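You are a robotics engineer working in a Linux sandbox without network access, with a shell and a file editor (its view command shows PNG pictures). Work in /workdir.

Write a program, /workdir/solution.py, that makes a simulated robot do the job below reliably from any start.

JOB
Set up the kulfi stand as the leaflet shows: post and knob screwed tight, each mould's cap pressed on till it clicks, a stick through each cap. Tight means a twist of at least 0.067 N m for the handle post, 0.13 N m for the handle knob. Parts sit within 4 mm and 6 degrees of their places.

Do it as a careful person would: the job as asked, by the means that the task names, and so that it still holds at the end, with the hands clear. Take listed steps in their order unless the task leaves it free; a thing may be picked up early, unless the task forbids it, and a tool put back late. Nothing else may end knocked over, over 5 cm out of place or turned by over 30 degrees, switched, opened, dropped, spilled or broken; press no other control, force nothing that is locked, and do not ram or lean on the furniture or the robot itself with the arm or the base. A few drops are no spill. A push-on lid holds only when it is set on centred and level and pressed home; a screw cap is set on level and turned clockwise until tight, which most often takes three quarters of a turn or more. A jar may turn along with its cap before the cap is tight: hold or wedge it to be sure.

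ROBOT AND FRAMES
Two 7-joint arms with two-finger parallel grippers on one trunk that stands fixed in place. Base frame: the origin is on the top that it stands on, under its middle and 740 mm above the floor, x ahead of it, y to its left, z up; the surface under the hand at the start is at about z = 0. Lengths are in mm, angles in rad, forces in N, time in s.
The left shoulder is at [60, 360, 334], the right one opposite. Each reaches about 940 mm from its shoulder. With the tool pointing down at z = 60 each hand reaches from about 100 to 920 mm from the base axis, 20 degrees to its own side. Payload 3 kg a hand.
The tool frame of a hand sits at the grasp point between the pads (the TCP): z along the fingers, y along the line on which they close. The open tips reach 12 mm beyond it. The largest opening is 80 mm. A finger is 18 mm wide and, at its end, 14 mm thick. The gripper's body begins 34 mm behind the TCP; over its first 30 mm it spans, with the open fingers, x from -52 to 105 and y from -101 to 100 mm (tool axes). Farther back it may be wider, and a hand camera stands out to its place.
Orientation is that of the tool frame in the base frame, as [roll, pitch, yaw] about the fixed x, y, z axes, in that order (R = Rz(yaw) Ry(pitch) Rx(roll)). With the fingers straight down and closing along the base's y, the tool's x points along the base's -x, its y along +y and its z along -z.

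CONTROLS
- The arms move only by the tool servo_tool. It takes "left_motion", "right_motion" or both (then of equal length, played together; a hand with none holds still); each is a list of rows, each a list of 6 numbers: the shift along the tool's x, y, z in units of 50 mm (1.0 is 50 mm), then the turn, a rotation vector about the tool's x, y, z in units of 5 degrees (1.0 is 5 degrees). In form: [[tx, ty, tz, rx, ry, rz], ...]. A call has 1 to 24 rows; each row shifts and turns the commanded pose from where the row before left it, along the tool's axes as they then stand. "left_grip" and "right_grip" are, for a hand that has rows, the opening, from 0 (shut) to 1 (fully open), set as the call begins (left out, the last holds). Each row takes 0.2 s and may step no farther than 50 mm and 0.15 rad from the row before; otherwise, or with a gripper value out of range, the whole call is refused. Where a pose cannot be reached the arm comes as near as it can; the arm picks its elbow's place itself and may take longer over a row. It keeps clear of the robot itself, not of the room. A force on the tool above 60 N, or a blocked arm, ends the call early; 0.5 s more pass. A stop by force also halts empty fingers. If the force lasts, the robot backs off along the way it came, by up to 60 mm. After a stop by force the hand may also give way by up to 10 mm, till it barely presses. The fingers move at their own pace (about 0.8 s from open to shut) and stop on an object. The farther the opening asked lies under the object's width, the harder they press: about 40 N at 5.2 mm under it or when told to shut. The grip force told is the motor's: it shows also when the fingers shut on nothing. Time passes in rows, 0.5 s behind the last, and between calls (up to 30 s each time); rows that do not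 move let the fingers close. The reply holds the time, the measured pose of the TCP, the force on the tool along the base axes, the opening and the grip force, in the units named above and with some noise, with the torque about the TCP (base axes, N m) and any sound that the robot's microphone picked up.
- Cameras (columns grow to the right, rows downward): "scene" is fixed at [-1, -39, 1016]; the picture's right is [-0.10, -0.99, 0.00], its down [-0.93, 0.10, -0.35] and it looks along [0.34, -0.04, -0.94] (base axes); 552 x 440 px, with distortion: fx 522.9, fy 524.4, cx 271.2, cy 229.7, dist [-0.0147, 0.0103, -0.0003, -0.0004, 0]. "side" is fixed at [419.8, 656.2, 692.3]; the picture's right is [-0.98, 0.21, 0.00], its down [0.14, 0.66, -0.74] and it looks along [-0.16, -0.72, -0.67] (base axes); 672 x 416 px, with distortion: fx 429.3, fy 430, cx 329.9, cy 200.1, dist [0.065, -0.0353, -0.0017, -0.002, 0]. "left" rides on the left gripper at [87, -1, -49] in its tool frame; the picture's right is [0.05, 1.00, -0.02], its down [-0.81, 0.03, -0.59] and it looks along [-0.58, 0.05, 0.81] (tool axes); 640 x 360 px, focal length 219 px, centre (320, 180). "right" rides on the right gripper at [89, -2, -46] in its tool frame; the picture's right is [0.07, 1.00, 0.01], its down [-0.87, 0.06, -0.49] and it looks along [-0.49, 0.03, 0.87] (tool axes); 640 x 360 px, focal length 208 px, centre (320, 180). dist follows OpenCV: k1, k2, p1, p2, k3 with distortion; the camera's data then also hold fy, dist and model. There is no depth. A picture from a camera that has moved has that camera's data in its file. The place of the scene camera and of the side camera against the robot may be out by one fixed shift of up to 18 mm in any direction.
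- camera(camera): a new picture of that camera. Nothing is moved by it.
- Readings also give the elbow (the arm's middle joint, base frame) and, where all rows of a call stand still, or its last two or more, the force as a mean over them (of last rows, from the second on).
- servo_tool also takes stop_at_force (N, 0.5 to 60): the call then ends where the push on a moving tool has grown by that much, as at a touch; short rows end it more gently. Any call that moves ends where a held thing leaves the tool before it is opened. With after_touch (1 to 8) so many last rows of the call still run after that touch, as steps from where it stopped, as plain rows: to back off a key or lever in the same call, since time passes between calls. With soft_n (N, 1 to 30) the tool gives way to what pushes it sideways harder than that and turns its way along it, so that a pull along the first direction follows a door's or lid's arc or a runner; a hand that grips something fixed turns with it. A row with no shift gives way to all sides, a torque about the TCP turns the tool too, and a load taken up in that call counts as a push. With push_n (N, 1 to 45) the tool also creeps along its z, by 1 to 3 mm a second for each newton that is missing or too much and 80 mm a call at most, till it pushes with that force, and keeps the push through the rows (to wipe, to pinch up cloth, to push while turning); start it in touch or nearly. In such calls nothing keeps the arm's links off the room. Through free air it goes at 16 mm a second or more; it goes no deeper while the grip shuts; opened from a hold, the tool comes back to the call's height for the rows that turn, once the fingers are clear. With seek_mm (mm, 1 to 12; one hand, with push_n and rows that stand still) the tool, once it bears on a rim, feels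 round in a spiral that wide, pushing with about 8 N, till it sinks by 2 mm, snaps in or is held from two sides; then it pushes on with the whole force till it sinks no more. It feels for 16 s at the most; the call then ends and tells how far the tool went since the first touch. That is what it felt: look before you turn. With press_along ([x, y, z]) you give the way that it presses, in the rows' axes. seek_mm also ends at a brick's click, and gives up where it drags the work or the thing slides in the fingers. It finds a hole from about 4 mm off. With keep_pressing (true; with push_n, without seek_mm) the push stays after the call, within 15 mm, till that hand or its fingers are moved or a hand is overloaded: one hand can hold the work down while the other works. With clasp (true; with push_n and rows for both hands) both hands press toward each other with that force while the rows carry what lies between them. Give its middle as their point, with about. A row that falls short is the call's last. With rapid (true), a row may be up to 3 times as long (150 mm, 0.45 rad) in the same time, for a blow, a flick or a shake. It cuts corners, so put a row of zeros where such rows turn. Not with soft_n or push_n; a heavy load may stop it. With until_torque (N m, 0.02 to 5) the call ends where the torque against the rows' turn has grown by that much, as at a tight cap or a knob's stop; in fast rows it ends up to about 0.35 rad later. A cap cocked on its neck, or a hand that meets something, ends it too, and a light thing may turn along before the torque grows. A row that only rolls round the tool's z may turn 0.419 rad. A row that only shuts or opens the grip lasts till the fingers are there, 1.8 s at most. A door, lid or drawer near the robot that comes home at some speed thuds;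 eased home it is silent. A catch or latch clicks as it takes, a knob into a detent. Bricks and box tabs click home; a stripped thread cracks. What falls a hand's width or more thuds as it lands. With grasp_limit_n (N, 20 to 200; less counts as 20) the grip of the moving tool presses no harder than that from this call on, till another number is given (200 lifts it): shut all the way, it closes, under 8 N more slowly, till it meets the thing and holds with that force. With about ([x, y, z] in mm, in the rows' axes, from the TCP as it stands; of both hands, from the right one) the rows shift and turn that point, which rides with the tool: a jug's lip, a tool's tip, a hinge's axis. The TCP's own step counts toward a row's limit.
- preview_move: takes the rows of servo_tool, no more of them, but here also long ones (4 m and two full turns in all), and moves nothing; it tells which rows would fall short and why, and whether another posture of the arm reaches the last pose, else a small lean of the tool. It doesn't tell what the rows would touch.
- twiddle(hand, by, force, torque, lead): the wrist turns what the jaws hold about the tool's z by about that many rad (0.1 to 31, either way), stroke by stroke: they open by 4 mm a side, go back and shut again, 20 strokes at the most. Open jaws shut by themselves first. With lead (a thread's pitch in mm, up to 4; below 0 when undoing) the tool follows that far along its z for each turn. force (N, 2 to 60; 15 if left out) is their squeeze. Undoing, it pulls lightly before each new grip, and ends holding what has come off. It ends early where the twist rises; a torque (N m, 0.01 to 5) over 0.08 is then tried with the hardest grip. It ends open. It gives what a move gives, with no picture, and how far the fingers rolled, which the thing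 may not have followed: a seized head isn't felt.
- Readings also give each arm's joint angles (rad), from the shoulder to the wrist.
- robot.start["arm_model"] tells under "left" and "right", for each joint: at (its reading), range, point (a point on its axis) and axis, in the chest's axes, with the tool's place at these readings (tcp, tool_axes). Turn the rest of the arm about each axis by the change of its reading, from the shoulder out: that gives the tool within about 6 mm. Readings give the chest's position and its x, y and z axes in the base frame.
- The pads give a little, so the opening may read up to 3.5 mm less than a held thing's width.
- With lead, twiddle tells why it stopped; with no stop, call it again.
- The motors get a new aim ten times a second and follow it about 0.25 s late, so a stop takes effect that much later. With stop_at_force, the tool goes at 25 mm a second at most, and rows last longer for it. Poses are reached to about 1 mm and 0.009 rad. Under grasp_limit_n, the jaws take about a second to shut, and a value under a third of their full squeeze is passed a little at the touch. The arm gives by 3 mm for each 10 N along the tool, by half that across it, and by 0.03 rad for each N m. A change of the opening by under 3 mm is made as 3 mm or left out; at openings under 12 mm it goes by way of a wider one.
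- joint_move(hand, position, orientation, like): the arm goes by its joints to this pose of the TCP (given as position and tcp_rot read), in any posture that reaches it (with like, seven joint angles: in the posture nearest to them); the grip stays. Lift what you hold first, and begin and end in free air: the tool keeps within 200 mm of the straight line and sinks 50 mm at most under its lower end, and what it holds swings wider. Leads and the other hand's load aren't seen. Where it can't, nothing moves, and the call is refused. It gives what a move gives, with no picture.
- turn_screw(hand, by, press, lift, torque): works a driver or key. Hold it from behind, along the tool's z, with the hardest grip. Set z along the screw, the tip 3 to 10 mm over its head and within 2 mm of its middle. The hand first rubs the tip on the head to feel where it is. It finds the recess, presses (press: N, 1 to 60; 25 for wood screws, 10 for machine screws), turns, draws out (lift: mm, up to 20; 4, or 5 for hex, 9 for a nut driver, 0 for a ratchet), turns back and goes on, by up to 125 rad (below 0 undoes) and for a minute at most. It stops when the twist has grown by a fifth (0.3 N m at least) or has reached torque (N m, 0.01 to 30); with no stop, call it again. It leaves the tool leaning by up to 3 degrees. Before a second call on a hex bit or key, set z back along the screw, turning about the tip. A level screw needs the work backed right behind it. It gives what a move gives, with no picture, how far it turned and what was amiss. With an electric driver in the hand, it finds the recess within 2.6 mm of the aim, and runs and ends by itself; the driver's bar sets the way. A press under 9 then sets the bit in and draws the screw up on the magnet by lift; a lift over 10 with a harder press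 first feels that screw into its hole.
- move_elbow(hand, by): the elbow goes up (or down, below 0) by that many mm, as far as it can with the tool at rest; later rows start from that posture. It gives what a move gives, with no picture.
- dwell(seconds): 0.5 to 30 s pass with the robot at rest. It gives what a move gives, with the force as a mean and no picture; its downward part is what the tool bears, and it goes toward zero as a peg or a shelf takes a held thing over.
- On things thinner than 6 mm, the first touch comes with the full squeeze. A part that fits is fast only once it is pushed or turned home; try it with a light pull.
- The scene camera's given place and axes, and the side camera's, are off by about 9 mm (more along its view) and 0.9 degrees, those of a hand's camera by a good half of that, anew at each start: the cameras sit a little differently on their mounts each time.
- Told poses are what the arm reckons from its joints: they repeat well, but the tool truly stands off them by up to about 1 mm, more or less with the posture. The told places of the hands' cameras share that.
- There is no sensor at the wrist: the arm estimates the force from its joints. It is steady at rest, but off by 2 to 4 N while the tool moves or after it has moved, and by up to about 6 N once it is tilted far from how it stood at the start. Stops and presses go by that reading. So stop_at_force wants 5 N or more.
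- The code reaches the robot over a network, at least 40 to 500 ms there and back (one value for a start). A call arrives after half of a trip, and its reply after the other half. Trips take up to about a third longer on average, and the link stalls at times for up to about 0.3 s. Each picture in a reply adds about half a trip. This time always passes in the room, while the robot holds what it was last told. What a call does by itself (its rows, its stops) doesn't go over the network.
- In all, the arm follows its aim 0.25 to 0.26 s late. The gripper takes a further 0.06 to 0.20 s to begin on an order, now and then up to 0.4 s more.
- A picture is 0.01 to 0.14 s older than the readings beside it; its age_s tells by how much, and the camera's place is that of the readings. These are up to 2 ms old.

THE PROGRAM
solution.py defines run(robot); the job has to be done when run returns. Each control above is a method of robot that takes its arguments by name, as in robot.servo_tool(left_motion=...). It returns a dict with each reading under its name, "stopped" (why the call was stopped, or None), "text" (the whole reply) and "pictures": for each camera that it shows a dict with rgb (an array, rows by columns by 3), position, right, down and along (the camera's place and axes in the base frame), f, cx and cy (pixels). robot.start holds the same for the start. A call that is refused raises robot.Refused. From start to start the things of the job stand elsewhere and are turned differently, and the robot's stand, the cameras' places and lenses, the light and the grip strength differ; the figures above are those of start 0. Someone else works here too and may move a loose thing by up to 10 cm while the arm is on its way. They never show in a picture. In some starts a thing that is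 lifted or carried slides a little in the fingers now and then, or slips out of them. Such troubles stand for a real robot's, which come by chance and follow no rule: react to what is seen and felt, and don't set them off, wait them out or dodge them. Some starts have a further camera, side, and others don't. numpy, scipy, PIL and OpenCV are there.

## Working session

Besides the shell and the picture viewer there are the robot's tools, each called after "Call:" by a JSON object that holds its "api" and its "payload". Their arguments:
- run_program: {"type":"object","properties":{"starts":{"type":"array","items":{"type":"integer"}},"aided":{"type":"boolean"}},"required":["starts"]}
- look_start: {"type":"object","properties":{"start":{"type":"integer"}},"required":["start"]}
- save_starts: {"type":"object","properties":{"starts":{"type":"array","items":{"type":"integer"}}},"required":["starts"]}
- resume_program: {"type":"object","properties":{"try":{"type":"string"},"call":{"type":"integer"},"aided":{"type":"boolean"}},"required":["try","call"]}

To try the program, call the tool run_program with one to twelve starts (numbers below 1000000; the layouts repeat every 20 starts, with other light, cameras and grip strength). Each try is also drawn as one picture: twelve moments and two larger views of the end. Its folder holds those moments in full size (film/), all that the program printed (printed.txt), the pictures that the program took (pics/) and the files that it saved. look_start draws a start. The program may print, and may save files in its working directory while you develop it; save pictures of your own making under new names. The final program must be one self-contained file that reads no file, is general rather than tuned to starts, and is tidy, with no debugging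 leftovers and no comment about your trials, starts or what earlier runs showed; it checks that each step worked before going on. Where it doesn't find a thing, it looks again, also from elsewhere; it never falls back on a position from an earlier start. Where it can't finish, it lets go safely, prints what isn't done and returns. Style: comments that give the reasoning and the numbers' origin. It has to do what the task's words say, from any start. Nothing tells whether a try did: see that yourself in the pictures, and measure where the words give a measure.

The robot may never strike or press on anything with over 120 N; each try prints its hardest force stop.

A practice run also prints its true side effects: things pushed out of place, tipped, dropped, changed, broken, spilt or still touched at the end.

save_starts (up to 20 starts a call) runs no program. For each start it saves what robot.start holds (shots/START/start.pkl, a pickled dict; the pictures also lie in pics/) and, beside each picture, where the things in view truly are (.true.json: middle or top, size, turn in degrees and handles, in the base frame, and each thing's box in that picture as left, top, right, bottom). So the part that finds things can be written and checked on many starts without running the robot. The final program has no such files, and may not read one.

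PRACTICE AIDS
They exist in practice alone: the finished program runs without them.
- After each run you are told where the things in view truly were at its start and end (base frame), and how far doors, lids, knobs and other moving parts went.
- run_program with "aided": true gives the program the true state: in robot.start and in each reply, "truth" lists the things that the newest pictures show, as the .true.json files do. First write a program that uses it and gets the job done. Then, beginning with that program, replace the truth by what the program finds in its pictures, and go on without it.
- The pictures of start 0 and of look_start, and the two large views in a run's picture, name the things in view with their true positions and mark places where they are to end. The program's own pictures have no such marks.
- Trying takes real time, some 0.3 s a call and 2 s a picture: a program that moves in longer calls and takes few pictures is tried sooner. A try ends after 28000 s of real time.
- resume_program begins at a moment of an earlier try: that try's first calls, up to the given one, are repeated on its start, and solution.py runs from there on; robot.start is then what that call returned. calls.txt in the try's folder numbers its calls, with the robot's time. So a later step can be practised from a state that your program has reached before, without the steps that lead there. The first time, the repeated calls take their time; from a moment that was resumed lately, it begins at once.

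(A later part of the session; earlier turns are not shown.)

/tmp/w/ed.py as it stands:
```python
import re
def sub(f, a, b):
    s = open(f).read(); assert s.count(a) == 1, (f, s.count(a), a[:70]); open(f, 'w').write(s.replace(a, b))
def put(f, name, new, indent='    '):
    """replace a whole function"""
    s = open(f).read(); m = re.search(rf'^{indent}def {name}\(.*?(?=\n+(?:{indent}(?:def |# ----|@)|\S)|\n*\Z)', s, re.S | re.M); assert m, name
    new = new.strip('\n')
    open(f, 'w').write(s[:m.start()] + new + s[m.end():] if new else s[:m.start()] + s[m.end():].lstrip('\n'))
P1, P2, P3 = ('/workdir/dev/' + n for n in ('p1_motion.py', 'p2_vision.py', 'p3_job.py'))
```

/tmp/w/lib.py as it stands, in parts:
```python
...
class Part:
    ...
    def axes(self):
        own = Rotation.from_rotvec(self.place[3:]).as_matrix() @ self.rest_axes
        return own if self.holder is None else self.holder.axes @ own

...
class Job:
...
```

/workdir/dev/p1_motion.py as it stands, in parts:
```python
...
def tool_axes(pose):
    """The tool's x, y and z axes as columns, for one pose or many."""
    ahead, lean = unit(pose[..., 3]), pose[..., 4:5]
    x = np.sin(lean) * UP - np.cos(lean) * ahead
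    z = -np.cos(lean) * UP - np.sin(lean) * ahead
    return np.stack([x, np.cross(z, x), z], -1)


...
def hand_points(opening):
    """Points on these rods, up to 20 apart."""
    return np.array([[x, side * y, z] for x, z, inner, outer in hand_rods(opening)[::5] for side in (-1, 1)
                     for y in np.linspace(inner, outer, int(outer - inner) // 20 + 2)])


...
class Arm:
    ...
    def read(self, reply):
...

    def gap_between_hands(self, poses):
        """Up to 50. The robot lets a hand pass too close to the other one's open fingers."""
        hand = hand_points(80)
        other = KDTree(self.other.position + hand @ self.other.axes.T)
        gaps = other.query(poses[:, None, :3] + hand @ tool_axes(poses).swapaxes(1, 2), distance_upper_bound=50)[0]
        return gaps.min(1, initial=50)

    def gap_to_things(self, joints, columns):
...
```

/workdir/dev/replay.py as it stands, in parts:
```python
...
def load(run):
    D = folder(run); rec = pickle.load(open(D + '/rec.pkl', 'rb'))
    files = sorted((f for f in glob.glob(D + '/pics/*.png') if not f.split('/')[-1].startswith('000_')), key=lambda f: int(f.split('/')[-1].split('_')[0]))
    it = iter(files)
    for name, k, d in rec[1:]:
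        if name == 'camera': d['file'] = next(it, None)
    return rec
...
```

```bash
cd /workdir/runs; grep -h "TROUBLE" 051_*/log.txt | cut -c1-200; grep -c . 051_*/printed.txt; for s in 2000 ; do grep -B8 -A6 "no safe way" 051_start$s/log.txt | cut -c1-220; done; grep -B10 -A25 "met the mould's rim" 051_start2008/log.txt | cut -c1-200
```

```text
[844 1212s] !! TROUBLE stopped in row 10 (right hand): the held thing left the tool; the commanded pose is now the measured one in bring/travel/_checked_play/play
[1149 1626s] !! TROUBLE stopped in row 4 (right hand): the held thing left the tool; the commanded pose is now the measured one in bring/get_clear/rise/_checked_play/play
[457 787s] !! TROUBLE the stand has been moved in bring/check
[635 1062s] !! TROUBLE the right hand can't get at a mould that way in choose_grasp
[737 1244s] !! TROUBLE the right hand can't get at a cap that way in choose_grasp
[1053 1736s] !! TROUBLE the hand met something beside a cap in seize
[424 784s] !! TROUBLE the left arm has no safe way there in bring/settle/move/_checked_play/play
[535 803s] !! TROUBLE stopped in row 7 (left hand): the held thing left the tool; the commanded pose is now the measured one in bring/get_clear/rise/_checked_play/play
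[721 1031s] !! TROUBLE the grip missed a mould in seize
[829 1162s] !! TROUBLE a mould has to be taken anew in add/place
[247 349s] !! TROUBLE the left arm can't get there in take/travel
[737 985s] !! TROUBLE the stand has been moved in bring/check
[688 928s] !! TROUBLE a cap is no longer where it was in take
[294 542s] !! TROUBLE a knob is no longer where it was in take
[474 876s] !! TROUBLE stopped in row 5 (left hand): the held thing left the tool; the commanded pose is now the measured one in bring/get_clear/rise/_checked_play/play
[556 1015s] !! TROUBLE stopped in row 5 (left hand): the held thing left the tool; the commanded pose is now the measured one in bring/get_clear/break_out/_checked_play/play
[656 1035s] !! TROUBLE no hand can turn the knob in over_handle
[687 1088s] !! TROUBLE no free seat was within reach in turn_stand
[784 1223s] !! TROUBLE a cap met the mould's rim in add/place/set_cap
[300 414s] !! TROUBLE the left hand can't get at a knob that way in choose_grasp
[408 446s] !! TROUBLE the right hand can't get at a knob that way in choose_grasp
[1102 1400s] !! TROUBLE a cap is no longer where it was in take
[1138 1436s] !! TROUBLE a cap is no longer where it was in nearest
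[1239 1525s] !! TROUBLE no free seat was within reach in turn_stand
[1275 1564s] !! TROUBLE stopped in row 5 (left hand): the force on the tool passed its limit at 71 N (the readings are from after the stop) (hand on the other arm); the commanded pose is now the measu
[1409 1724s] !! TROUBLE stopped in row 5 (left hand): the force on the tool passed its limit at 72 N (the readings are from after the stop) (hand on the other arm); the commanded pose is now the measu
051_start1012/printed.txt:2
051_start1024/printed.txt:4
051_start2000/printed.txt:1
051_start2001/printed.txt:3
051_start2002/printed.txt:2
051_start2003/printed.txt:0
051_start2005/printed.txt:1
051_start2006/printed.txt:37
051_start2007/printed.txt:3
051_start2008/printed.txt:2
051_start2009/printed.txt:0
051_start2011/printed.txt:7
[403 749s] < survey left [383.6  246.23  47.18] = 3 mould (458,328,7:0.98) (383,246,7:0.96) (458,139,8:0.96) (384,182,7:0.96) (319,325,8:0.94) (460,17,1:0.92)
[403 749s] < nearest mould [383.6  246.23  47.18] = [383.43 246.18   7.35   0.     0.     0.  ] 0.96 
[405 749s] < choose_grasp left False mould[383.43 246.18   7.35] (V,V,V) = [383.43 246.18  78.65  -0.79   0.45] 
[412 762s] > seize left mould[383.46 246.17   7.5 ] [383.46 246.17  78.8   -0.79   0.45]
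[414 766s] < seize left mould[383.46 246.17   7.5 ] [383.46 246.17  78.8   -0.79   0.45] = [382.6  246.3   78.9   -0.78   0.46] open 39.1 upright 0.46
[415 768s] < take mould = open 39.1 w 39.2 held [-32.07   0.    63.79   0.     0.     0.  ]
[422 781s] < track_stand (V) = 1.01 [297.41 -29.51  -0.05  42.08] 
[424 784s] < track_stand (V) = 0.64 [297.83 -29.6   -0.05  42.56] 
[424 784s] !! TROUBLE the left arm has no safe way there in bring/settle/move/_checked_play/play
[424 784s] > recover
[427 788s]    joints off left [244.   -12.4  167.2   -4.19   0.46] [ 0.45 -0.11  0.55  2.91 -0.49 -0.15 -2.68] [ 0.6  -0.11  0.48  2.93 -0.2  -0.15 -2.9 ]
[427 788s] < retreat [ 0.6  -0.11  0.48  2.93 -0.2  -0.15 -2.9 ] [243.4  -12.2  167.2   -4.19   0.46]  = left 4 [230.55 -34.95 199.57  -4.12   0.41] crowd [-0.]
[429 791s] < way_out [ 0.86 -0.2   0.3   2.85 -0.2   0.08 -2.77]  247.17 = left 3
[431 794s] < swing [ 0.87 -0.34  0.    2.81 -0.3   0.18 -2.75] = True [ 0.88 -0.34 -0.01  2.81 -0.31  0.18 -2.74]
[431 794s] > add mould
[765 1192s] < choose_grasp right False cap[ 508.43 -447.29    1.59] (V,V,V) = [ 508.56 -447.53   17.71    0.35    0.3 ] 
[770 1203s] > seize right cap[ 508.69 -447.46    1.79] [ 508.49 -447.44   17.91    0.35    0.3 ]
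[772 1207s] < seize right cap[ 508.69 -447.46    1.79] [ 508.49 -447.44   17.91    0.35    0.3 ] = [ 508.6  -447.2    18.      0.35    0.3 ] open 47.6 upright 0.32
[773 1208s] < take cap = open 47.6 w 48.9 held [-4.73  0.   15.51  0.    0.    0.  ]
[779 1216s] < track_stand (V) = 1.42 [ 245.79 -116.79   -6.69 -172.44] 
[781 1218s] < track_stand (V) = 1.88 [ 245.41 -115.59   -6.69 -171.86] 
[782 1220s] < bring right False = (2,[ 284.42 -164.5    96.52    0.13    0.34]) held [-5.18  0.07 15.88 -0.02 -1.16 -0.01]
[783 1221s]    stopped: stopped in row 4 (right hand): the force on the tool changed by as much as was asked; the commanded pose now l
[784 1223s]    stopped: stopped in row 3 (right hand): the force on the tool changed by as much as was asked; the commanded pose now l
[784 1223s] < lower right [ 284.42 -164.5    96.52    0.13    0.34] 14 = 8.48
[784 1223s] !! TROUBLE a cap met the mould's rim in add/place/set_cap
[784 1223s] > recover
[786 1226s] > add cap
[793 1233s] < track_stand (V,V) = 2.09 [ 246.24 -116.99   -6.69 -172.32] 
[801 1241s] < bring right True = (5,[208.1  -67.7   96.5    1.18   0.35]) held [-5.71  0.31 15.67  0.09 -1.67  0.03]
[802 1244s]    stopped: stopped in row 10 (right hand): the force on the tool changed by as much as was asked; the commanded pose now 
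[802 1244s]    heard: snap
[803 1245s]    stopped: stopped in row 3 (right hand): the force on the tool changed by as much as was asked; the commanded pose now l
[803 1245s] < lower right [208.1  -67.7   96.5    1.18   0.35] 14 = -0.90
[803 1245s] > press_home right
[814 1257s] < track_stand (V,V) = 0.39 [ 246.48 -117.28   -6.69 -172.3 ] 
[814 1257s] < confirm cap right 5 = 0.88 off [-0.67  0.31 -0.25]  True
[814 1257s] > add cap
[814 1257s] < search stick = None None
[814 1257s] < search cap = None None
[814 1257s] < choose_part cap = (right,False,cap[ 323.34 -277.92    1.51])
[824 1272s] < survey right [ 323.14 -278.02   10.67] = 3 cap (324,-278,1:0.98) (346,-367,2:0.98) (261,-435,2:0.97) (223,-370,1:0.96) (337,-562,-6:0.74) | stick (435,-281,1:0.90) (465,-400,1:0.89) (445
[824 1272s] < nearest cap [ 323.14 -278.02   10.67] = [ 323.52 -278.16    1.49   -0.01    0.02    0.  ] 0.98 
[826 1272s] < choose_grasp right False cap[ 323.52 -278.16    1.49] (V,V,V) = [ 323.78 -277.96   17.61   -0.22    0.3 ] 
[833 1282s] > seize right cap[ 323.85 -278.09    1.42] [ 323.5  -277.93   17.53   -0.22    0.3 ]
[835 1286s] < seize right cap[ 323.85 -278.09    1.42] [ 323.5  -277.93   17.53   -0.22    0.3 ] = [ 323.7  -278.1    17.3    -0.22    0.3 ] open 47.8 upright 0.35
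[836 1287s] < take cap = open 47.8 w 48.9 held [-4.83 -0.   15.12  0.    0.    0.  ]
[842 1294s] < track_stand (V) = 0.37 [ 246.25 -117.33   -6.69 -172.44] 
[844 1296s] < track_stand (V) = 0.37 [ 246.2  -117.14   -6.69 -172.59] 
[847 1299s] < bring right False = (2,[ 285.08 -166.55   95.89    0.13    0.35]) held [-4.62  0.16 15.41 -0.    0.29 -0.  ]
[848 1302s]    stopped: stopped in row 9 (right hand): the force on the tool changed by as much as was asked; the commanded pose now l
```

```bash
cd /tmp/w; cat > b3.py <<'E'
import sys,pickle,glob,types,time; sys.path[:0]=['/workdir/dev','/tmp/w']
import numpy as np, lib as M
np.set_printoptions(precision=2,suppress=True,linewidth=200)
for f,calls in (('048_start1006',(608,912,839)),('048_start1009',(1024,1007)),('050_start1014',(926,)),('050_start1017',(660,663)),('050_start1024',(1425,1446)),('051_start2011',(1137,1190,1272,1278))):
    rec=pickle.load(open(f'/workdir/runs/{f}/rec.pkl','rb')); start=rec[0][2]
    j=M.Job(types.SimpleNamespace(start=start)); n=0
    R=[r for r in rec[1:] if not isinstance(r[2],str)]
    for name,k,d in R:
        n+=1
        if name not in('servo_tool','joint_move'): continue
        b=[a.position for a in j.arms]
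        for a in j.arms:
            if f'{a.name}_joint angles' in d: a.read(d)
        if n in calls:
            h=M.hand_points(80); D=M.cdist(j.left.position+h@j.left.axes.T,j.right.position+h@j.right.axes.T); x,y=np.unravel_index(D.argmin(),D.shape)
            print(f,n,R[n][0],'L',j.left.pose,'R',j.right.pose,'moved',[round(float(np.linalg.norm(a.position-p)),1) for a,p in zip(j.arms,b)],h[x].round(),h[y].round())
E
python3 b3.py
```

```text
048_start1006 608 camera L [410.8  144.9  219.     0.12   0.3 ] R [547.5 -26.8 298.    0.6   0.2] moved [117.3, 0.6] [ -35.  -95. -129.] [  0. 103. -34.]
048_start1006 839 preview_move L [ 524.6  -166.8   185.6    -0.96    0.3 ] R [547.1  -26.   300.8    0.6    0.19] moved [154.4, 0.1] [  35.   95. -148.] [  12. -103.  -34.]
048_start1006 912 preview_move L [ 524.8  -166.7   215.4    -0.96    0.3 ] R [547.1  -26.1  300.8    0.6    0.19] moved [29.8, 0.1] [  35.   95. -112.] [  12. -103.  -34.]
048_start1009 1007 camera L [ 322.9  -186.1   220.1     0.36    0.3 ] R [ 449.4 -360.6  300.2   -0.     0.2] moved [332.9, 0.0] [ -35.  -95. -141.] [ 19. 103. -36.]
048_start1009 1024 camera L [ 346.3  -276.7   218.      0.35    0.31] R [ 393.3 -427.9  301.4   -0.2    0.2] moved [93.4, 1.6] [  16.  -95. -110.] [ 11.  68. -25.]
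050_start1014 926 camera L [ 285.1  -378.5   218.7     0.23    0.3 ] R [ 339.5 -551.3  301.2   -0.6    0.2] moved [99.7, 0.2] [ -35.  -95. -141.] [ 19. 103. -36.]
050_start1017 660 camera L [ 365.2  -320.3   243.7    -0.43    0.  ] R [ 257.5 -495.4  299.8   -0.6    0.2] moved [211.5, 0.5] [ -31. -103. -110.] [-23. 103. -61.]
050_start1017 663 camera L [ 348.8  -377.5   243.3     0.26    0.  ] R [ 257.6 -495.7  299.6   -0.6    0.2] moved [59.5, 0.4] [ 27. -34. -85.] [-12. 103. -34.]
050_start1024 1425 camera L [ 446.   -132.6   219.5    -2.39    0.31] R [ 540.7 -261.8  300.2    0.2    0.2] moved [117.6, 0.2] [ 25. 103. -73.] [ 9. 54.  8.]
050_start1024 1446 preview_move L [ 445.9  -132.8   219.4    -2.39    0.31] R [ 540.6 -261.9  300.4    0.2    0.2] moved [0.1, 0.2] [ 25. 103. -73.] [ 9. 54.  8.]
051_start2011 1137 camera L [ 340.1 -300.2  219.8   -1.9    0.3] R [ 500.1 -359.7  299.7   -0.     0.2] moved [49.0, 0.0] [  35.   95. -148.] [ 81.  16. -58.]
051_start2011 1190 preview_move L [ 339.9 -299.6  249.4   -1.9    0.3] R [ 500.2 -359.9  300.2   -0.     0.2] moved [30.0, 0.6] [  35.   95. -148.] [ 94.  16. -84.]
051_start2011 1272 camera L [ 396.1  -244.7   219.2     0.44    0.3 ] R [ 499.2  -360.4   299.3    -0.      0.19] moved [68.3, 0.2] [ -35.  -95. -117.] [ 10.  59. -20.]
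051_start2011 1278 servo_tool L [ 426.1  -253.3   214.2     0.42    0.4 ] R [ 514.6  -365.2   298.8    -0.08    0.16] moved [1.7, 2.4] [ -33.  -95. -110.] [-10.  59. -13.]
```

```bash
cd /tmp/w; cat > e64.py <<'E'
from ed import *
put(P1,'gap_between_hands','''    def gap_between_hands(self, poses):
        """Of each hand's open fingers from the other hand; the robot's care for itself overlooks them."""
        hand = hand_points(80)
        fingers, other = hand[:, 2] > -30, self.other.position + hand @ self.other.axes.T
        own = poses[:, None, :3] + hand @ tool_axes(poses).swapaxes(1, 2)
        return np.minimum(KDTree(other[fingers]).query(own)[0].min(1), KDTree(other).query(own[:, fingers])[0].min(1))
''')
E
python3 e64.py; /workdir/dev/build; python3 b.py; grep -n "def gap_between_hands" -A12 /workdir/dev/p1_motion.py
```

```text
2006 /tmp/w/lib.py
048_start1006 [(32, 608), (35, 912), (38, 839)]
048_start1009 [(5, 1024), (29, 1045), (29, 1046), (43, 1007), (43, 1009), (43, 1010)]
050_start1012 [(44, 6)]
050_start1014 [(25, 940), (30, 926)]
050_start1017 [(31, 663), (34, 660)]
050_start1024 [(5, 1425), (5, 1427), (5, 1428), (5, 1429), (5, 1430), (5, 1431), (5, 1433), (5, 1446), (44, 1457), (44, 1458)]
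051_start1012 [(45, 6)]
051_start2005 [(48, 704)]
051_start2011 [(3, 1278), (4, 1272), (4, 1275), (4, 1276), (4, 1409), (4, 1412), (5, 1410), (6, 1406), (34, 1405), (35, 1271)]
0.010518074035644531
296:    def gap_between_hands(self, poses):
297-        """Of each hand's open fingers from the other hand; the robot's care for itself overlooks them."""
298-        hand = hand_points(80)
299-        fingers, other = hand[:, 2] > -30, self.other.position + hand @ self.other.axes.T
300-        own = poses[:, None, :3] + hand @ tool_axes(poses).swapaxes(1, 2)
301-        return np.minimum(KDTree(other[fingers]).query(own)[0].min(1), KDTree(other).query(own[:, fingers])[0].min(1))
302-
303-    def gap_to_things(self, joints, columns):
304-        """Of the arm down to its wrist, which a hand that leans far brings down among the parts."""
305-        middles, radii = self.balls(joints)
306-        things = [column for column in columns if span(column[:3] - self.base) > 60]
307-        return (gap_to_columns(middles[:, LINKS], things) - radii[LINKS]).min(1)
308-
```

Call:
{"api": "run_program", "payload": {"starts": [2006,2004,2010,2012,2013,2014,2015,2016,2017,2018,2019,2026]}}

```text
start 2006: the program ran to its end; ended at 1750 s after 1259 calls; force stops 0; side effects: none; picture: runs/052_start2006/film.png
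truly, at the start (base frame, mm): kulfi stand middle [285.0, 164.0, 22.0], turned -81.0 degrees; kulfi mould middle [244.0, 452.0, 38.0], turned 150.0 degrees; kulfi stick middle [434.0, 3.0, 59.0], turned 100.0 degrees; kulfi mould middle [409.0, 333.0, 38.0], turned -82.0 degrees; kulfi stick middle [441.0, -34.0, 59.0], turned 100.0 degrees; kulfi mould middle [407.0, 224.0, 30.0], turned 106.0 degrees; kulfi stick middle [447.0, -71.0, 59.0], turned 100.0 degrees; kulfi mould middle [341.0, 521.0, 38.0], turned -139.0 degrees; kulfi stick middle [454.0, -108.0, 59.0], turned 100.0 degrees; kulfi mould middle [319.0, 412.0, 38.0], turned -114.0 degrees; kulfi stick middle [460.0, -145.0, 59.0], turned 100.0 degrees; kulfi mould middle [351.0, 322.0, 38.0], turned 152.0 degrees; kulfi stick middle [467.0, -182.0, 59.0], turned 100.0 degrees; handle post middle [188.0, 349.0, 38.0], turned 111.0 degrees; handle knob middle [91.0, 466.0, 2.0], turned -72.0 degrees; kulfi mould cap middle [123.0, -88.0, -1.0], turned -139.0 degrees
truly, at the end (base frame, mm): kulfi stand middle [284.0, 168.0, 22.0], turned -112.0 degrees; kulfi mould middle [227.0, 160.0, 38.0], turned 0.0 degrees; kulfi stick middle [306.0, 223.0, 63.0], turned 123.0 degrees; kulfi mould middle [262.0, 114.0, 38.0], turned -135.0 degrees; kulfi stick middle [340.0, 176.0, 63.0], turned 94.0 degrees; kulfi mould middle [341.0, 176.0, 38.0], turned 97.0 degrees; kulfi stick middle [319.0, 122.0, 63.0], turned 57.0 degrees; kulfi mould middle [249.0, 214.0, 38.0], turned -125.0 degrees; kulfi stick middle [250.0, 214.0, 63.0], turned 128.0 degrees; kulfi mould middle [306.0, 223.0, 38.0], turned -114.0 degrees; kulfi stick middle [226.0, 160.0, 63.0], turned -70.0 degrees; kulfi mould middle [319.0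, 122.0, 38.0], turned -178.0 degrees; kulfi stick middle [262.0, 115.0, 63.0], turned 2.0 degrees; handle post middle [284.0, 168.0, 83.0], turned -110.0 degrees; handle knob middle [284.0, 168.0, 125.0], turned -172.0 degrees; kulfi mould cap middle [341.0, 176.0, 78.0], turned -86.0 degrees

start 2004: the program ran to its end; ended at 2003 s after 1423 calls; force stops 0; side effects: none; picture: runs/052_start2004/film.png
truly, at the start (base frame, mm): kulfi stand middle [285.0, 110.0, 32.0], turned -88.0 degrees; kulfi mould middle [318.0, 508.0, 50.0], turned 167.0 degrees; kulfi stick middle [453.0, -45.0, 74.0], turned 90.0 degrees; kulfi mould middle [371.0, 325.0, 50.0], turned 135.0 degrees; kulfi stick middle [453.0, -87.0, 74.0], turned 90.0 degrees; kulfi mould middle [437.0, 240.0, 50.0], turned 26.0 degrees; kulfi stick middle [453.0, -128.0, 74.0], turned 90.0 degrees; kulfi mould middle [317.0, 418.0, 50.0], turned -23.0 degrees; kulfi stick middle [454.0, -170.0, 74.0], turned 90.0 degrees; kulfi mould middle [408.0, 381.0, 50.0], turned -150.0 degrees; kulfi stick middle [454.0, -212.0, 74.0], turned 90.0 degrees; kulfi mould middle [424.0, 144.0, 42.0], turned 25.0 degrees; kulfi stick middle [454.0, -254.0, 74.0], turned 90.0 degrees; handle post middle [206.0, 325.0, 51.0], turned 89.0 degrees; handle knob middle [167.0, 301.0, 19.0], turned -124.0 degrees; kulfi mould cap middle [58.0, -98.0, 7.0], turned 118.0 degrees
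truly, at the end (base frame, mm): kulfi stand middle [285.0, 111.0, 32.0], turned -109.0 degrees; kulfi mould middle [241.0, 158.0, 50.0], turned -24.0 degrees; kulfi stick middle [306.0, 171.0, 78.0], turned 150.0 degrees; kulfi mould middle [221.0, 99.0, 50.0], turned 8.0 degrees; kulfi stick middle [220.0, 99.0, 78.0], turned 22.0 degrees; kulfi mould middle [262.0, 49.0, 50.0], turned -19.0 degrees; kulfi stick middle [263.0, 49.0, 78.0], turned 91.0 degrees; kulfi mould middle [348.0, 122.0, 50.0], turned -76.0 degrees; kulfi stick middle [349.0, 123.0, 78.0], turned 105.0 degrees; kulfi mould middle [307.0, 172.0, 50.0], turned -166.0 degrees; kulfi stick middle [242.0, 159.0, 78.0], turned 120.0 degrees; kulfi mould middle [327.0, 61.0, 50.0], turned 77.0 degrees; kulfi stick middle [327.0, 61.0, 78.0], turned 52.0 degrees; handle post middle [285.0, 111.0, 101.0], turned 167.0 degrees; handle knob middle [285.0, 111.0, 148.0], turned 114.0 degrees; kulfi mould cap middle [221.0, 99.0, 95.0], turned 59.0 degrees
Setback: stopped in row 3 (left hand): the held thing left the tool; the commanded pose is now the measured one
Setback: the right hand can't get at a mould that way
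Setback: the right hand can't get at a cap that way
Setback: stopped in row 4 (right hand): the held thing left the tool; the commanded pose is now the measured one
Setback: the right arm fell short
Setback: the right arm fell short

start 2010: the program ran to its end; ended at 1828 s after 1187 calls; force stops 0; side effects: none; picture: runs/052_start2010/film.png
truly, at the start (base frame, mm): kulfi stand middle [321.0, 37.0, 29.0], turned -92.0 degrees; kulfi mould middle [394.0, 358.0, 46.0], turned 178.0 degrees; kulfi stick middle [450.0, -145.0, 70.0], turned 89.0 degrees; kulfi mould middle [380.0, 279.0, 46.0], turned 171.0 degrees; kulfi stick middle [449.0, -186.0, 70.0], turned 89.0 degrees; kulfi mould middle [474.0, 49.0, 38.0], turned -69.0 degrees; kulfi stick middle [448.0, -228.0, 70.0], turned 89.0 degrees; kulfi mould middle [468.0, 392.0, 46.0], turned 141.0 degrees; kulfi stick middle [447.0, -270.0, 70.0], turned 89.0 degrees; kulfi mould middle [472.0, 164.0, 46.0], turned 162.0 degrees; kulfi stick middle [446.0, -312.0, 70.0], turned 89.0 degrees; kulfi mould middle [378.0, 172.0, 46.0], turned -97.0 degrees; kulfi stick middle [445.0, -354.0, 70.0], turned 89.0 degrees; handle post middle [259.0, 258.0, 47.0], turned -120.0 degrees; handle knob middle [220.0, 331.0, 15.0], turned 96.0 degrees; kulfi mould cap middle [161.0, -190.0, 8.0], turned 32.0 degrees
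truly, at the end (base frame, mm): kulfi stand middle [320.0, 35.0, 29.0], turned -124.0 degrees; kulfi mould middle [256.0, 38.0, 46.0], turned 57.0 degrees; kulfi stick middle [385.0, 31.0, 74.0], turned 110.0 degrees; kulfi mould middle [385.0, 31.0, 46.0], turned 142.0 degrees; kulfi stick middle [285.0, -20.0, 74.0], turned -82.0 degrees; kulfi mould middle [348.0, -24.0, 46.0], turned -27.0 degrees; kulfi stick middle [291.0, 92.0, 74.0], turned 135.0 degrees; kulfi mould middle [355.0, 88.0, 46.0], turned 135.0 degrees; kulfi stick middle [347.0, -24.0, 74.0], turned 37.0 degrees; kulfi mould middle [285.0, -19.0, 46.0], turned 117.0 degrees; kulfi stick middle [256.0, 37.0, 74.0], turned 165.0 degrees; kulfi mould middle [291.0, 92.0, 46.0], turned -22.0 degrees; kulfi stick middle [355.0, 89.0, 74.0], turned 148.0 degrees; handle post middle [320.0, 35.0, 97.0], turned -109.0 degrees; handle knob middle [320.0, 35.0, 144.0], turned 158.0 degrees; kulfi mould cap middle [385.0, 31.0, 91.0], turned 84.0 degrees

start 2012: the program ran to its end; ended at 1740 s after 1234 calls; force stops 0; side effects: none; picture: runs/052_start2012/film.png
truly, at the start (base frame, mm): kulfi stand middle [338.0, -106.0, 31.0], turned -79.0 degrees; kulfi mould middle [296.0, 253.0, 49.0], turned -43.0 degrees; kulfi stick middle [512.0, -236.0, 73.0], turned 101.0 degrees; kulfi mould middle [482.0, -33.0, 40.0], turned -97.0 degrees; kulfi stick middle [519.0, -277.0, 73.0], turned 101.0 degrees; kulfi mould middle [360.0, 43.0, 49.0], turned 22.0 degrees; kulfi stick middle [527.0, -319.0, 73.0], turned 101.0 degrees; kulfi mould middle [357.0, 230.0, 49.0], turned -157.0 degrees; kulfi stick middle [535.0, -361.0, 73.0], turned 101.0 degrees; kulfi mould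 middle [478.0, 125.0, 49.0], turned 49.0 degrees; kulfi stick middle [531.0, -395.0, 73.0], turned 44.0 degrees; kulfi mould middle [380.0, 126.0, 49.0], turned 175.0 degrees; kulfi stick middle [543.0, -473.0, 73.0], turned -42.0 degrees; handle post middle [229.0, 94.0, 49.0], turned -124.0 degrees; handle knob middle [136.0, 123.0, 8.0], turned 123.0 degrees; kulfi mould cap middle [334.0, -351.0, 13.0], turned -129.0 degrees
truly, at the end (base frame, mm): kulfi stand middle [337.0, -104.0, 31.0], turned -116.0 degrees; kulfi mould middle [402.0, -100.0, 49.0], turned -72.0 degrees; kulfi stick middle [364.0, -46.0, 77.0], turned 125.0 degrees; kulfi mould middle [271.0, -110.0, 49.0], turned -171.0 degrees; kulfi stick middle [374.0, -159.0, 77.0], turned 135.0 degrees; kulfi mould middle [365.0, -46.0, 49.0], turned 84.0 degrees; kulfi stick middle [298.0, -50.0, 77.0], turned 164.0 degrees; kulfi mould middle [308.0, -163.0, 49.0], turned 158.0 degrees; kulfi stick middle [270.0, -110.0, 77.0], turned 173.0 degrees; kulfi mould middle [373.0, -160.0, 49.0], turned -49.0 degrees; kulfi stick middle [307.0, -163.0, 77.0], turned -7.0 degrees; kulfi mould middle [299.0, -50.0, 49.0], turned -19.0 degrees; kulfi stick middle [402.0, -99.0, 77.0], turned 13.0 degrees; handle post middle [337.0, -104.0, 100.0], turned 47.0 degrees; handle knob middle [337.0, -104.0, 148.0], turned 12.0 degrees; kulfi mould cap middle [365.0, -46.0, 94.0], turned -144.0 degrees
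Setback: a cap is no longer where it was
Setback: a cap is no longer where it was

start 2013: the program ran to its end; ended at 2141 s after 1531 calls; force stops 0; side effects: none; picture: runs/052_start2013/film.png
truly, at the start (base frame, mm): kulfi stand middle [286.0, 90.0, 34.0], turned -93.0 degrees; kulfi mould middle [331.0, 449.0, 52.0], turned 14.0 degrees; kulfi stick middle [425.0, -76.0, 77.0], turned 87.0 degrees; kulfi mould middle [434.0, 288.0, 52.0], turned 178.0 degrees; kulfi stick middle [422.0, -119.0, 77.0], turned 87.0 degrees; kulfi mould middle [437.0, 73.0, 44.0], turned -166.0 degrees; kulfi stick middle [420.0, -162.0, 77.0], turned 87.0 degrees; kulfi mould middle [415.0, 401.0, 52.0], turned 154.0 degrees; kulfi stick middle [418.0, -205.0, 77.0], turned 87.0 degrees; kulfi mould middle [362.0, 328.0, 52.0], turned -55.0 degrees; kulfi stick middle [415.0, -247.0, 77.0], turned 87.0 degrees; kulfi mould middle [449.0, 177.0, 44.0], turned 172.0 degrees; kulfi stick middle [413.0, -290.0, 77.0], turned 87.0 degrees; handle post middle [226.0, 310.0, 53.0], turned 98.0 degrees; handle knob middle [199.0, 413.0, 20.0], turned 92.0 degrees; kulfi mould cap middle [185.0, -66.0, 17.0], turned 0.0 degrees
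truly, at the end (base frame, mm): kulfi stand middle [292.0, 89.0, 34.0], turned 162.0 degrees; kulfi mould middle [228.0, 109.0, 52.0], turned -136.0 degrees; kulfi stick middle [228.0, 108.0, 81.0], turned -150.0 degrees; kulfi mould middle [279.0, 153.0, 52.0], turned -103.0 degrees; kulfi stick middle [244.0, 44.0, 81.0], turned 135.0 degrees; kulfi mould middle [307.0, 24.0, 52.0], turned 149.0 degrees; kulfi stick middle [342.0, 133.0, 81.0], turned 105.0 degrees; kulfi mould middle [355.0, 68.0, 52.0], turned 52.0 degrees; kulfi stick middle [279.0, 154.0, 81.0], turned 112.0 degrees; kulfi mould middle [243.0, 44.0, 52.0], turned -114.0 degrees; kulfi stick middle [356.0, 67.0, 81.0], turned 74.0 degrees; kulfi mould middle [342.0, 133.0, 52.0], turned 179.0 degrees; kulfi stick middle [306.0, 24.0, 81.0], turned 82.0 degrees; handle post middle [292.0, 89.0, 105.0], turned -85.0 degrees; handle knob middle [292.0, 89.0, 152.0], turned -97.0 degrees; kulfi mould cap middle [342.0, 133.0, 98.0], turned -85.0 degrees
Setback: the left hand can't get at a knob that way
Setback: stopped in row 3 (right hand): the held thing left the tool; the commanded pose is now the measured one
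Setback: stopped in row 3 (left hand): the held thing left the tool; the commanded pose is now the measured one
Setback: stopped in row 6 (right hand): the held thing left the tool; the commanded pose is now the measured one
Setback: the hand met something beside a stick
Setback: the grip missed a stick

start 2014: the program ran to its end; ended at 2204 s after 1250 calls; force stops 0; side effects: none; picture: runs/052_start2014/film.png
truly, at the start (base frame, mm): kulfi stand middle [303.0, -41.0, 29.0], turned -80.0 degrees; kulfi mould middle [272.0, 305.0, 45.0], turned -124.0 degrees; kulfi stick middle [468.0, -205.0, 67.0], turned 98.0 degrees; kulfi mould middle [448.0, 45.0, 38.0], turned 165.0 degrees; kulfi stick middle [474.0, -244.0, 67.0], turned 98.0 degrees; kulfi mould middle [324.0, 162.0, 45.0], turned 152.0 degrees; kulfi stick middle [479.0, -282.0, 67.0], turned 98.0 degrees; kulfi mould middle [374.0, 319.0, 45.0], turned 67.0 degrees; kulfi stick middle [485.0, -321.0, 67.0], turned 98.0 degrees; kulfi mould middle [348.0, 269.0, 45.0], turned 59.0 degrees; kulfi stick middle [490.0, -360.0, 67.0], turned 98.0 degrees; kulfi mould middle [437.0, 159.0, 45.0], turned 31.0 degrees; kulfi stick middle [496.0, -398.0, 67.0], turned 98.0 degrees; handle post middle [204.0, 162.0, 46.0], turned -171.0 degrees; handle knob middle [27.0, 177.0, 8.0], turned -82.0 degrees; kulfi mould cap middle [195.0, -249.0, 5.0], turned -57.0 degrees
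truly, at the end (base frame, mm): kulfi stand middle [303.0, -42.0, 29.0], turned 132.0 degrees; kulfi mould middle [322.0, 16.0, 45.0], turned -112.0 degrees; kulfi stick middle [321.0, 16.0, 71.0], turned 128.0 degrees; kulfi mould middle [285.0, -100.0, 45.0], turned 132.0 degrees; kulfi stick middle [344.0, -86.0, 71.0], turned 129.0 degrees; kulfi mould middle [263.0, 4.0, 45.0], turned 33.0 degrees; kulfi stick middle [284.0, -100.0, 71.0], turned -7.0 degrees; kulfi mould middle [344.0, -86.0, 45.0], turned -45.0 degrees; kulfi stick middle [362.0, -28.0, 71.0], turned 136.0 degrees; kulfi mould middle [244.0, -54.0, 45.0], turned -81.0 degrees; kulfi stick middle [244.0, -53.0, 71.0], turned -90.0 degrees; kulfi mould middle [363.0, -29.0, 45.0], turned 24.0 degrees; kulfi stick middle [263.0, 4.0, 71.0], turned 180.0 degrees; handle post middle [303.0, -42.0, 93.0], turned 89.0 degrees; handle knob middle [303.0, -42.0, 137.0], turned 37.0 degrees; kulfi mould cap middle [363.0, -29.0, 87.0], turned -4.0 degrees

start 2015: the program ran to its end; ended at 2176 s after 1422 calls; force stops 0; side effects: none; picture: runs/052_start2015/film.png
truly, at the start (base frame, mm): kulfi stand middle [275.0, -72.0, 23.0], turned -59.0 degrees; kulfi mould middle [168.0, 262.0, 40.0], turned -54.0 degrees; kulfi stick middle [479.0, -145.0, 62.0], turned 121.0 degrees; kulfi mould middle [170.0, 168.0, 40.0], turned 41.0 degrees; kulfi stick middle [499.0, -179.0, 62.0], turned 121.0 degrees; kulfi mould middle [250.0, 91.0, 40.0], turned -147.0 degrees; kulfi stick middle [519.0, -212.0, 62.0], turned 121.0 degrees; kulfi mould middle [382.0, 60.0, 32.0], turned -3.0 degrees; kulfi stick middle [539.0, -246.0, 62.0], turned 121.0 degrees; kulfi mould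 middle [257.0, 223.0, 40.0], turned 45.0 degrees; kulfi stick middle [565.0, -290.0, 62.0], turned -149.0 degrees; kulfi mould middle [304.0, 149.0, 40.0], turned 158.0 degrees; kulfi stick middle [579.0, -313.0, 62.0], turned 121.0 degrees; handle post middle [119.0, 84.0, 40.0], turned -138.0 degrees; handle knob middle [-26.0, 73.0, 3.0], turned 36.0 degrees; kulfi mould cap middle [227.0, -364.0, -1.0], turned 145.0 degrees
truly, at the end (base frame, mm): kulfi stand middle [274.0, -72.0, 23.0], turned 27.0 degrees; kulfi mould middle [327.0, -44.0, 40.0], turned -23.0 degrees; kulfi stick middle [221.0, -99.0, 66.0], turned -126.0 degrees; kulfi mould middle [223.0, -40.0, 40.0], turned -56.0 degrees; kulfi stick middle [324.0, -105.0, 66.0], turned 162.0 degrees; kulfi mould middle [221.0, -99.0, 40.0], turned -177.0 degrees; kulfi stick middle [223.0, -39.0, 66.0], turned -132.0 degrees; kulfi mould middle [270.0, -132.0, 40.0], turned -86.0 degrees; kulfi stick middle [328.0, -43.0, 66.0], turned 158.0 degrees; kulfi mould middle [277.0, -12.0, 40.0], turned 83.0 degrees; kulfi stick middle [271.0, -132.0, 66.0], turned -137.0 degrees; kulfi mould middle [324.0, -104.0, 40.0], turned 90.0 degrees; kulfi stick middle [277.0, -11.0, 66.0], turned 169.0 degrees; handle post middle [274.0, -72.0, 87.0], turned 122.0 degrees; handle knob middle [274.0, -72.0, 131.0], turned 85.0 degrees; kulfi mould cap middle [327.0, -44.0, 81.0], turned -127.0 degrees
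Setback: the left arm can't roll its forearm there
Setback: the right arm fell short

start 2016: the program ran to its end; ended at 1724 s after 1245 calls; force stops 0; side effects: none; picture: runs/052_start2016/film.png
truly, at the start (base frame, mm): kulfi stand middle [318.0, 122.0, 30.0], turned -88.0 degrees; kulfi mould middle [367.0, 494.0, 48.0], turned -101.0 degrees; kulfi stick middle [473.0, -39.0, 71.0], turned 90.0 degrees; kulfi mould middle [421.0, 251.0, 48.0], turned -156.0 degrees; kulfi stick middle [473.0, -82.0, 71.0], turned 90.0 degrees; kulfi mould middle [377.0, 278.0, 48.0], turned -60.0 degrees; kulfi stick middle [473.0, -124.0, 71.0], turned 90.0 degrees; kulfi mould middle [356.0, 429.0, 48.0], turned -130.0 degrees; kulfi stick middle [473.0, -166.0, 71.0], turned 90.0 degrees; kulfi mould middle [446.0, 391.0, 48.0], turned 30.0 degrees; kulfi stick middle [472.0, -208.0, 71.0], turned 90.0 degrees; kulfi mould middle [487.0, 328.0, 48.0], turned 152.0 degrees; kulfi stick middle [472.0, -251.0, 71.0], turned 90.0 degrees; handle post middle [241.0, 338.0, 48.0], turned 14.0 degrees; handle knob middle [207.0, 400.0, 16.0], turned -39.0 degrees; kulfi mould cap middle [283.0, -66.0, 12.0], turned -83.0 degrees
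truly, at the end (base frame, mm): kulfi stand middle [317.0, 124.0, 30.0], turned -93.0 degrees; kulfi mould middle [372.0, 89.0, 48.0], turned 131.0 degrees; kulfi stick middle [321.0, 190.0, 76.0], turned 116.0 degrees; kulfi mould middle [314.0, 59.0, 48.0], turned 167.0 degrees; kulfi stick middle [375.0, 153.0, 76.0], turned 105.0 degrees; kulfi mould middle [262.0, 159.0, 48.0], turned 171.0 degrees; kulfi stick middle [262.0, 159.0, 76.0], turned 135.0 degrees; kulfi mould middle [320.0, 190.0, 48.0], turned -138.0 degrees; kulfi stick middle [372.0, 88.0, 76.0], turned 67.0 degrees; kulfi mould middle [260.0, 94.0, 48.0], turned -60.0 degrees; kulfi stick middle [260.0, 94.0, 76.0], turned -165.0 degrees; kulfi mould middle [375.0, 153.0, 48.0], turned 130.0 degrees; kulfi stick middle [314.0, 60.0, 76.0], turned 7.0 degrees; handle post middle [317.0, 124.0, 99.0], turned 34.0 degrees; handle knob middle [317.0, 124.0, 146.0], turned -165.0 degrees; kulfi mould cap middle [375.0, 153.0, 93.0], turned -51.0 degrees

start 2017: the program ran to its end; ended at 2131 s after 1664 calls; force stops 0; side effects: none; picture: runs/052_start2017/film.png
truly, at the start (base frame, mm): kulfi stand middle [293.0, -3.0, 28.0], turned -87.0 degrees; kulfi mould middle [346.0, 339.0, 46.0], turned -114.0 degrees; kulfi stick middle [446.0, -155.0, 69.0], turned 93.0 degrees; kulfi mould middle [301.0, 258.0, 46.0], turned -11.0 degrees; kulfi stick middle [449.0, -197.0, 69.0], turned 93.0 degrees; kulfi mould middle [304.0, 164.0, 46.0], turned 102.0 degrees; kulfi stick middle [451.0, -239.0, 69.0], turned 93.0 degrees; kulfi mould middle [414.0, 311.0, 46.0], turned -138.0 degrees; kulfi stick middle [453.0, -280.0, 69.0], turned 93.0 degrees; kulfi mould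 middle [441.0, 29.0, 37.0], turned 64.0 degrees; kulfi stick middle [455.0, -322.0, 69.0], turned 93.0 degrees; kulfi mould middle [406.0, 219.0, 46.0], turned -116.0 degrees; kulfi stick middle [457.0, -364.0, 69.0], turned 93.0 degrees; handle post middle [207.0, 230.0, 46.0], turned 49.0 degrees; handle knob middle [163.0, 235.0, 14.0], turned 40.0 degrees; kulfi mould cap middle [206.0, -190.0, 10.0], turned 22.0 degrees
truly, at the end (base frame, mm): kulfi stand middle [294.0, -5.0, 28.0], turned -107.0 degrees; kulfi mould middle [312.0, 57.0, 46.0], turned -90.0 degrees; kulfi stick middle [356.0, 10.0, 73.0], turned 117.0 degrees; kulfi mould middle [274.0, -66.0, 46.0], turned -49.0 degrees; kulfi stick middle [338.0, -53.0, 73.0], turned 52.0 degrees; kulfi mould middle [356.0, 10.0, 46.0], turned 91.0 degrees; kulfi stick middle [274.0, -66.0, 73.0], turned -8.0 degrees; kulfi mould middle [338.0, -53.0, 46.0], turned 180.0 degrees; kulfi stick middle [248.0, 42.0, 73.0], turned 150.0 degrees; kulfi mould middle [231.0, -20.0, 46.0], turned -6.0 degrees; kulfi stick middle [231.0, -20.0, 73.0], turned 180.0 degrees; kulfi mould middle [249.0, 42.0, 46.0], turned 115.0 degrees; kulfi stick middle [311.0, 57.0, 73.0], turned 155.0 degrees; handle post middle [294.0, -5.0, 97.0], turned 113.0 degrees; handle knob middle [294.0, -5.0, 143.0], turned 14.0 degrees; kulfi mould cap middle [356.0, 10.0, 90.0], turned 34.0 degrees
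Setback: stopped in row 11 (left hand): the held thing left the tool; the commanded pose is now the measured one
Setback: the grip missed a mould
Setback: a mould did not go in
Setback: a mould is not in its place
Setback: a mould is no longer where it was
Setback: a mould did not go in
Setback: a mould did not go in
Setback: a mould has to be taken anew

start 2018: the program ran to its end; ended at 2165 s after 1267 calls; force stops 0; side effects: none; picture: runs/052_start2018/film.png
truly, at the start (base frame, mm): kulfi stand middle [290.0, 86.0, 31.0], turned -97.0 degrees; kulfi mould middle [418.0, 350.0, 47.0], turned -100.0 degrees; kulfi stick middle [407.0, -80.0, 69.0], turned 98.0 degrees; kulfi mould middle [352.0, 345.0, 47.0], turned 4.0 degrees; kulfi stick middle [412.0, -118.0, 69.0], turned 98.0 degrees; kulfi mould middle [328.0, 236.0, 47.0], turned 159.0 degrees; kulfi stick middle [418.0, -156.0, 69.0], turned 98.0 degrees; kulfi mould middle [430.0, 407.0, 47.0], turned -74.0 degrees; kulfi stick middle [423.0, -194.0, 69.0], turned 98.0 degrees; kulfi mould middle [429.0, 92.0, 40.0], turned -111.0 degrees; kulfi stick middle [429.0, -231.0, 69.0], turned 98.0 degrees; kulfi mould middle [399.0, 271.0, 47.0], turned -60.0 degrees; kulfi stick middle [434.0, -269.0, 69.0], turned 98.0 degrees; handle post middle [242.0, 280.0, 48.0], turned -135.0 degrees; handle knob middle [277.0, 408.0, 19.0], turned -6.0 degrees; kulfi mould cap middle [209.0, -155.0, 15.0], turned -105.0 degrees
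truly, at the end (base frame, mm): kulfi stand middle [290.0, 82.0, 31.0], turned -165.0 degrees; kulfi mould middle [306.0, 139.0, 47.0], turned -122.0 degrees; kulfi stick middle [248.0, 123.0, 73.0], turned 129.0 degrees; kulfi mould middle [234.0, 67.0, 47.0], turned -108.0 degrees; kulfi stick middle [274.0, 26.0, 73.0], turned 22.0 degrees; kulfi mould middle [347.0, 97.0, 47.0], turned 143.0 degrees; kulfi stick middle [346.0, 96.0, 73.0], turned 105.0 degrees; kulfi mould middle [249.0, 123.0, 47.0], turned 129.0 degrees; kulfi stick middle [330.0, 39.0, 73.0], turned 60.0 degrees; kulfi mould middle [274.0, 26.0, 47.0], turned -134.0 degrees; kulfi stick middle [234.0, 67.0, 73.0], turned 180.0 degrees; kulfi mould middle [331.0, 39.0, 47.0], turned -165.0 degrees; kulfi stick middle [307.0, 139.0, 73.0], turned 142.0 degrees; handle post middle [290.0, 82.0, 94.0], turned -165.0 degrees; handle knob middle [290.0, 82.0, 136.0], turned -163.0 degrees; kulfi mould cap middle [306.0, 139.0, 88.0], turned 178.0 degrees
Setback: a cap is no longer where it was

start 2019: the program ran to its end; ended at 1795 s after 1352 calls; force stops 0; side effects: none; picture: runs/052_start2019/film.png
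truly, at the start (base frame, mm): kulfi stand middle [328.0, 28.0, 25.0], turned -94.0 degrees; kulfi mould middle [413.0, 381.0, 41.0], turned 145.0 degrees; kulfi stick middle [497.0, -167.0, 62.0], turned 87.0 degrees; kulfi mould middle [508.0, 364.0, 41.0], turned 176.0 degrees; kulfi stick middle [495.0, -205.0, 62.0], turned 87.0 degrees; kulfi mould middle [484.0, 79.0, 33.0], turned 160.0 degrees; kulfi stick middle [493.0, -243.0, 62.0], turned 87.0 degrees; kulfi mould middle [439.0, 178.0, 41.0], turned -151.0 degrees; kulfi stick middle [491.0, -281.0, 62.0], turned 87.0 degrees; kulfi mould middle [400.0, 322.0, 41.0], turned 19.0 degrees; kulfi stick middle [465.0, -316.0, 62.0], turned 71.0 degrees; kulfi mould middle [502.0, 153.0, 41.0], turned 67.0 degrees; kulfi stick middle [490.0, -345.0, 62.0], turned 45.0 degrees; handle post middle [282.0, 253.0, 41.0], turned -71.0 degrees; handle knob middle [171.0, 251.0, 5.0], turned -24.0 degrees; kulfi mould cap middle [149.0, -242.0, 1.0], turned 67.0 degrees
truly, at the end (base frame, mm): kulfi stand middle [328.0, 28.0, 25.0], turned -108.0 degrees; kulfi mould middle [270.0, 16.0, 41.0], turned 25.0 degrees; kulfi stick middle [346.0, 83.0, 66.0], turned 126.0 degrees; kulfi mould middle [290.0, 71.0, 41.0], turned -82.0 degrees; kulfi stick middle [367.0, -15.0, 66.0], turned 76.0 degrees; kulfi mould middle [386.0, 40.0, 41.0], turned 154.0 degrees; kulfi stick middle [270.0, 15.0, 66.0], turned 153.0 degrees; kulfi mould middle [309.0, -28.0, 41.0], turned 170.0 degrees; kulfi stick middle [309.0, -29.0, 66.0], turned -15.0 degrees; kulfi mould middle [346.0, 83.0, 41.0], turned 3.0 degrees; kulfi stick middle [290.0, 72.0, 66.0], turned 144.0 degrees; kulfi mould middle [367.0, -15.0, 41.0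], turned -30.0 degrees; kulfi stick middle [386.0, 39.0, 66.0], turned 120.0 degrees; handle post middle [328.0, 28.0, 87.0], turned 159.0 degrees; handle knob middle [328.0, 28.0, 129.0], turned -77.0 degrees; kulfi mould cap middle [367.0, -15.0, 81.0], turned -3.0 degrees
Setback: the right arm can't get there
Setback: stopped in row 16 (left hand): the held thing left the tool; the commanded pose is now the measured one
Setback: stopped in row 7 (right hand): the held thing left the tool; the commanded pose is now the measured one

start 2026: the program ran to its end; ended at 2058 s after 1452 calls; force stops 0; side effects: none; picture: runs/052_start2026/film.png
truly, at the start (base frame, mm): kulfi stand middle [285.0, 164.0, 22.0], turned -81.0 degrees; kulfi mould middle [244.0, 452.0, 38.0], turned 150.0 degrees; kulfi stick middle [434.0, 3.0, 59.0], turned 100.0 degrees; kulfi mould middle [409.0, 333.0, 38.0], turned -82.0 degrees; kulfi stick middle [441.0, -34.0, 59.0], turned 100.0 degrees; kulfi mould middle [407.0, 224.0, 30.0], turned 106.0 degrees; kulfi stick middle [447.0, -71.0, 59.0], turned 100.0 degrees; kulfi mould middle [341.0, 521.0, 38.0], turned -139.0 degrees; kulfi stick middle [454.0, -108.0, 59.0], turned 100.0 degrees; kulfi mould middle [319.0, 412.0, 38.0], turned -114.0 degrees; kulfi stick middle [460.0, -145.0, 59.0], turned 100.0 degrees; kulfi mould middle [351.0, 322.0, 38.0], turned 152.0 degrees; kulfi stick middle [467.0, -182.0, 59.0], turned 100.0 degrees; handle post middle [188.0, 349.0, 38.0], turned 111.0 degrees; handle knob middle [92.0, 466.0, 2.0], turned -72.0 degrees; kulfi mould cap middle [123.0, -88.0, -1.0], turned -139.0 degrees
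truly, at the end (base frame, mm): kulfi stand middle [289.0, 177.0, 22.0], turned 3.0 degrees; kulfi mould middle [315.0, 228.0, 38.0], turned 134.0 degrees; kulfi stick middle [258.0, 226.0, 63.0], turned 104.0 degrees; kulfi mould middle [230.0, 175.0, 38.0], turned -179.0 degrees; kulfi stick middle [261.0, 125.0, 63.0], turned 85.0 degrees; kulfi mould middle [321.0, 129.0, 38.0], turned 145.0 degrees; kulfi stick middle [230.0, 175.0, 63.0], turned 75.0 degrees; kulfi mould middle [258.0, 227.0, 38.0], turned -122.0 degrees; kulfi stick middle [315.0, 229.0, 63.0], turned -178.0 degrees; kulfi mould middle [347.0, 180.0, 38.0], turned -158.0 degrees; kulfi stick middle [346.0, 181.0, 63.0], turned 135.0 degrees; kulfi mould middle [262.0, 126.0, 38.0], turned 93.0 degrees; kulfi stick middle [321.0, 129.0, 63.0], turned 132.0 degrees; handle post middle [289.0, 177.0, 83.0], turned 5.0 degrees; handle knob middle [289.0, 177.0, 125.0], turned 10.0 degrees; kulfi mould cap middle [347.0, 180.0, 78.0], turned -91.0 degrees
Setback: the right hand can't get at a cap that way
Setback: the left arm fell short
Setback: the left arm fell short
Setback: the left arm fell short
Setback: the left arm fell short
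```

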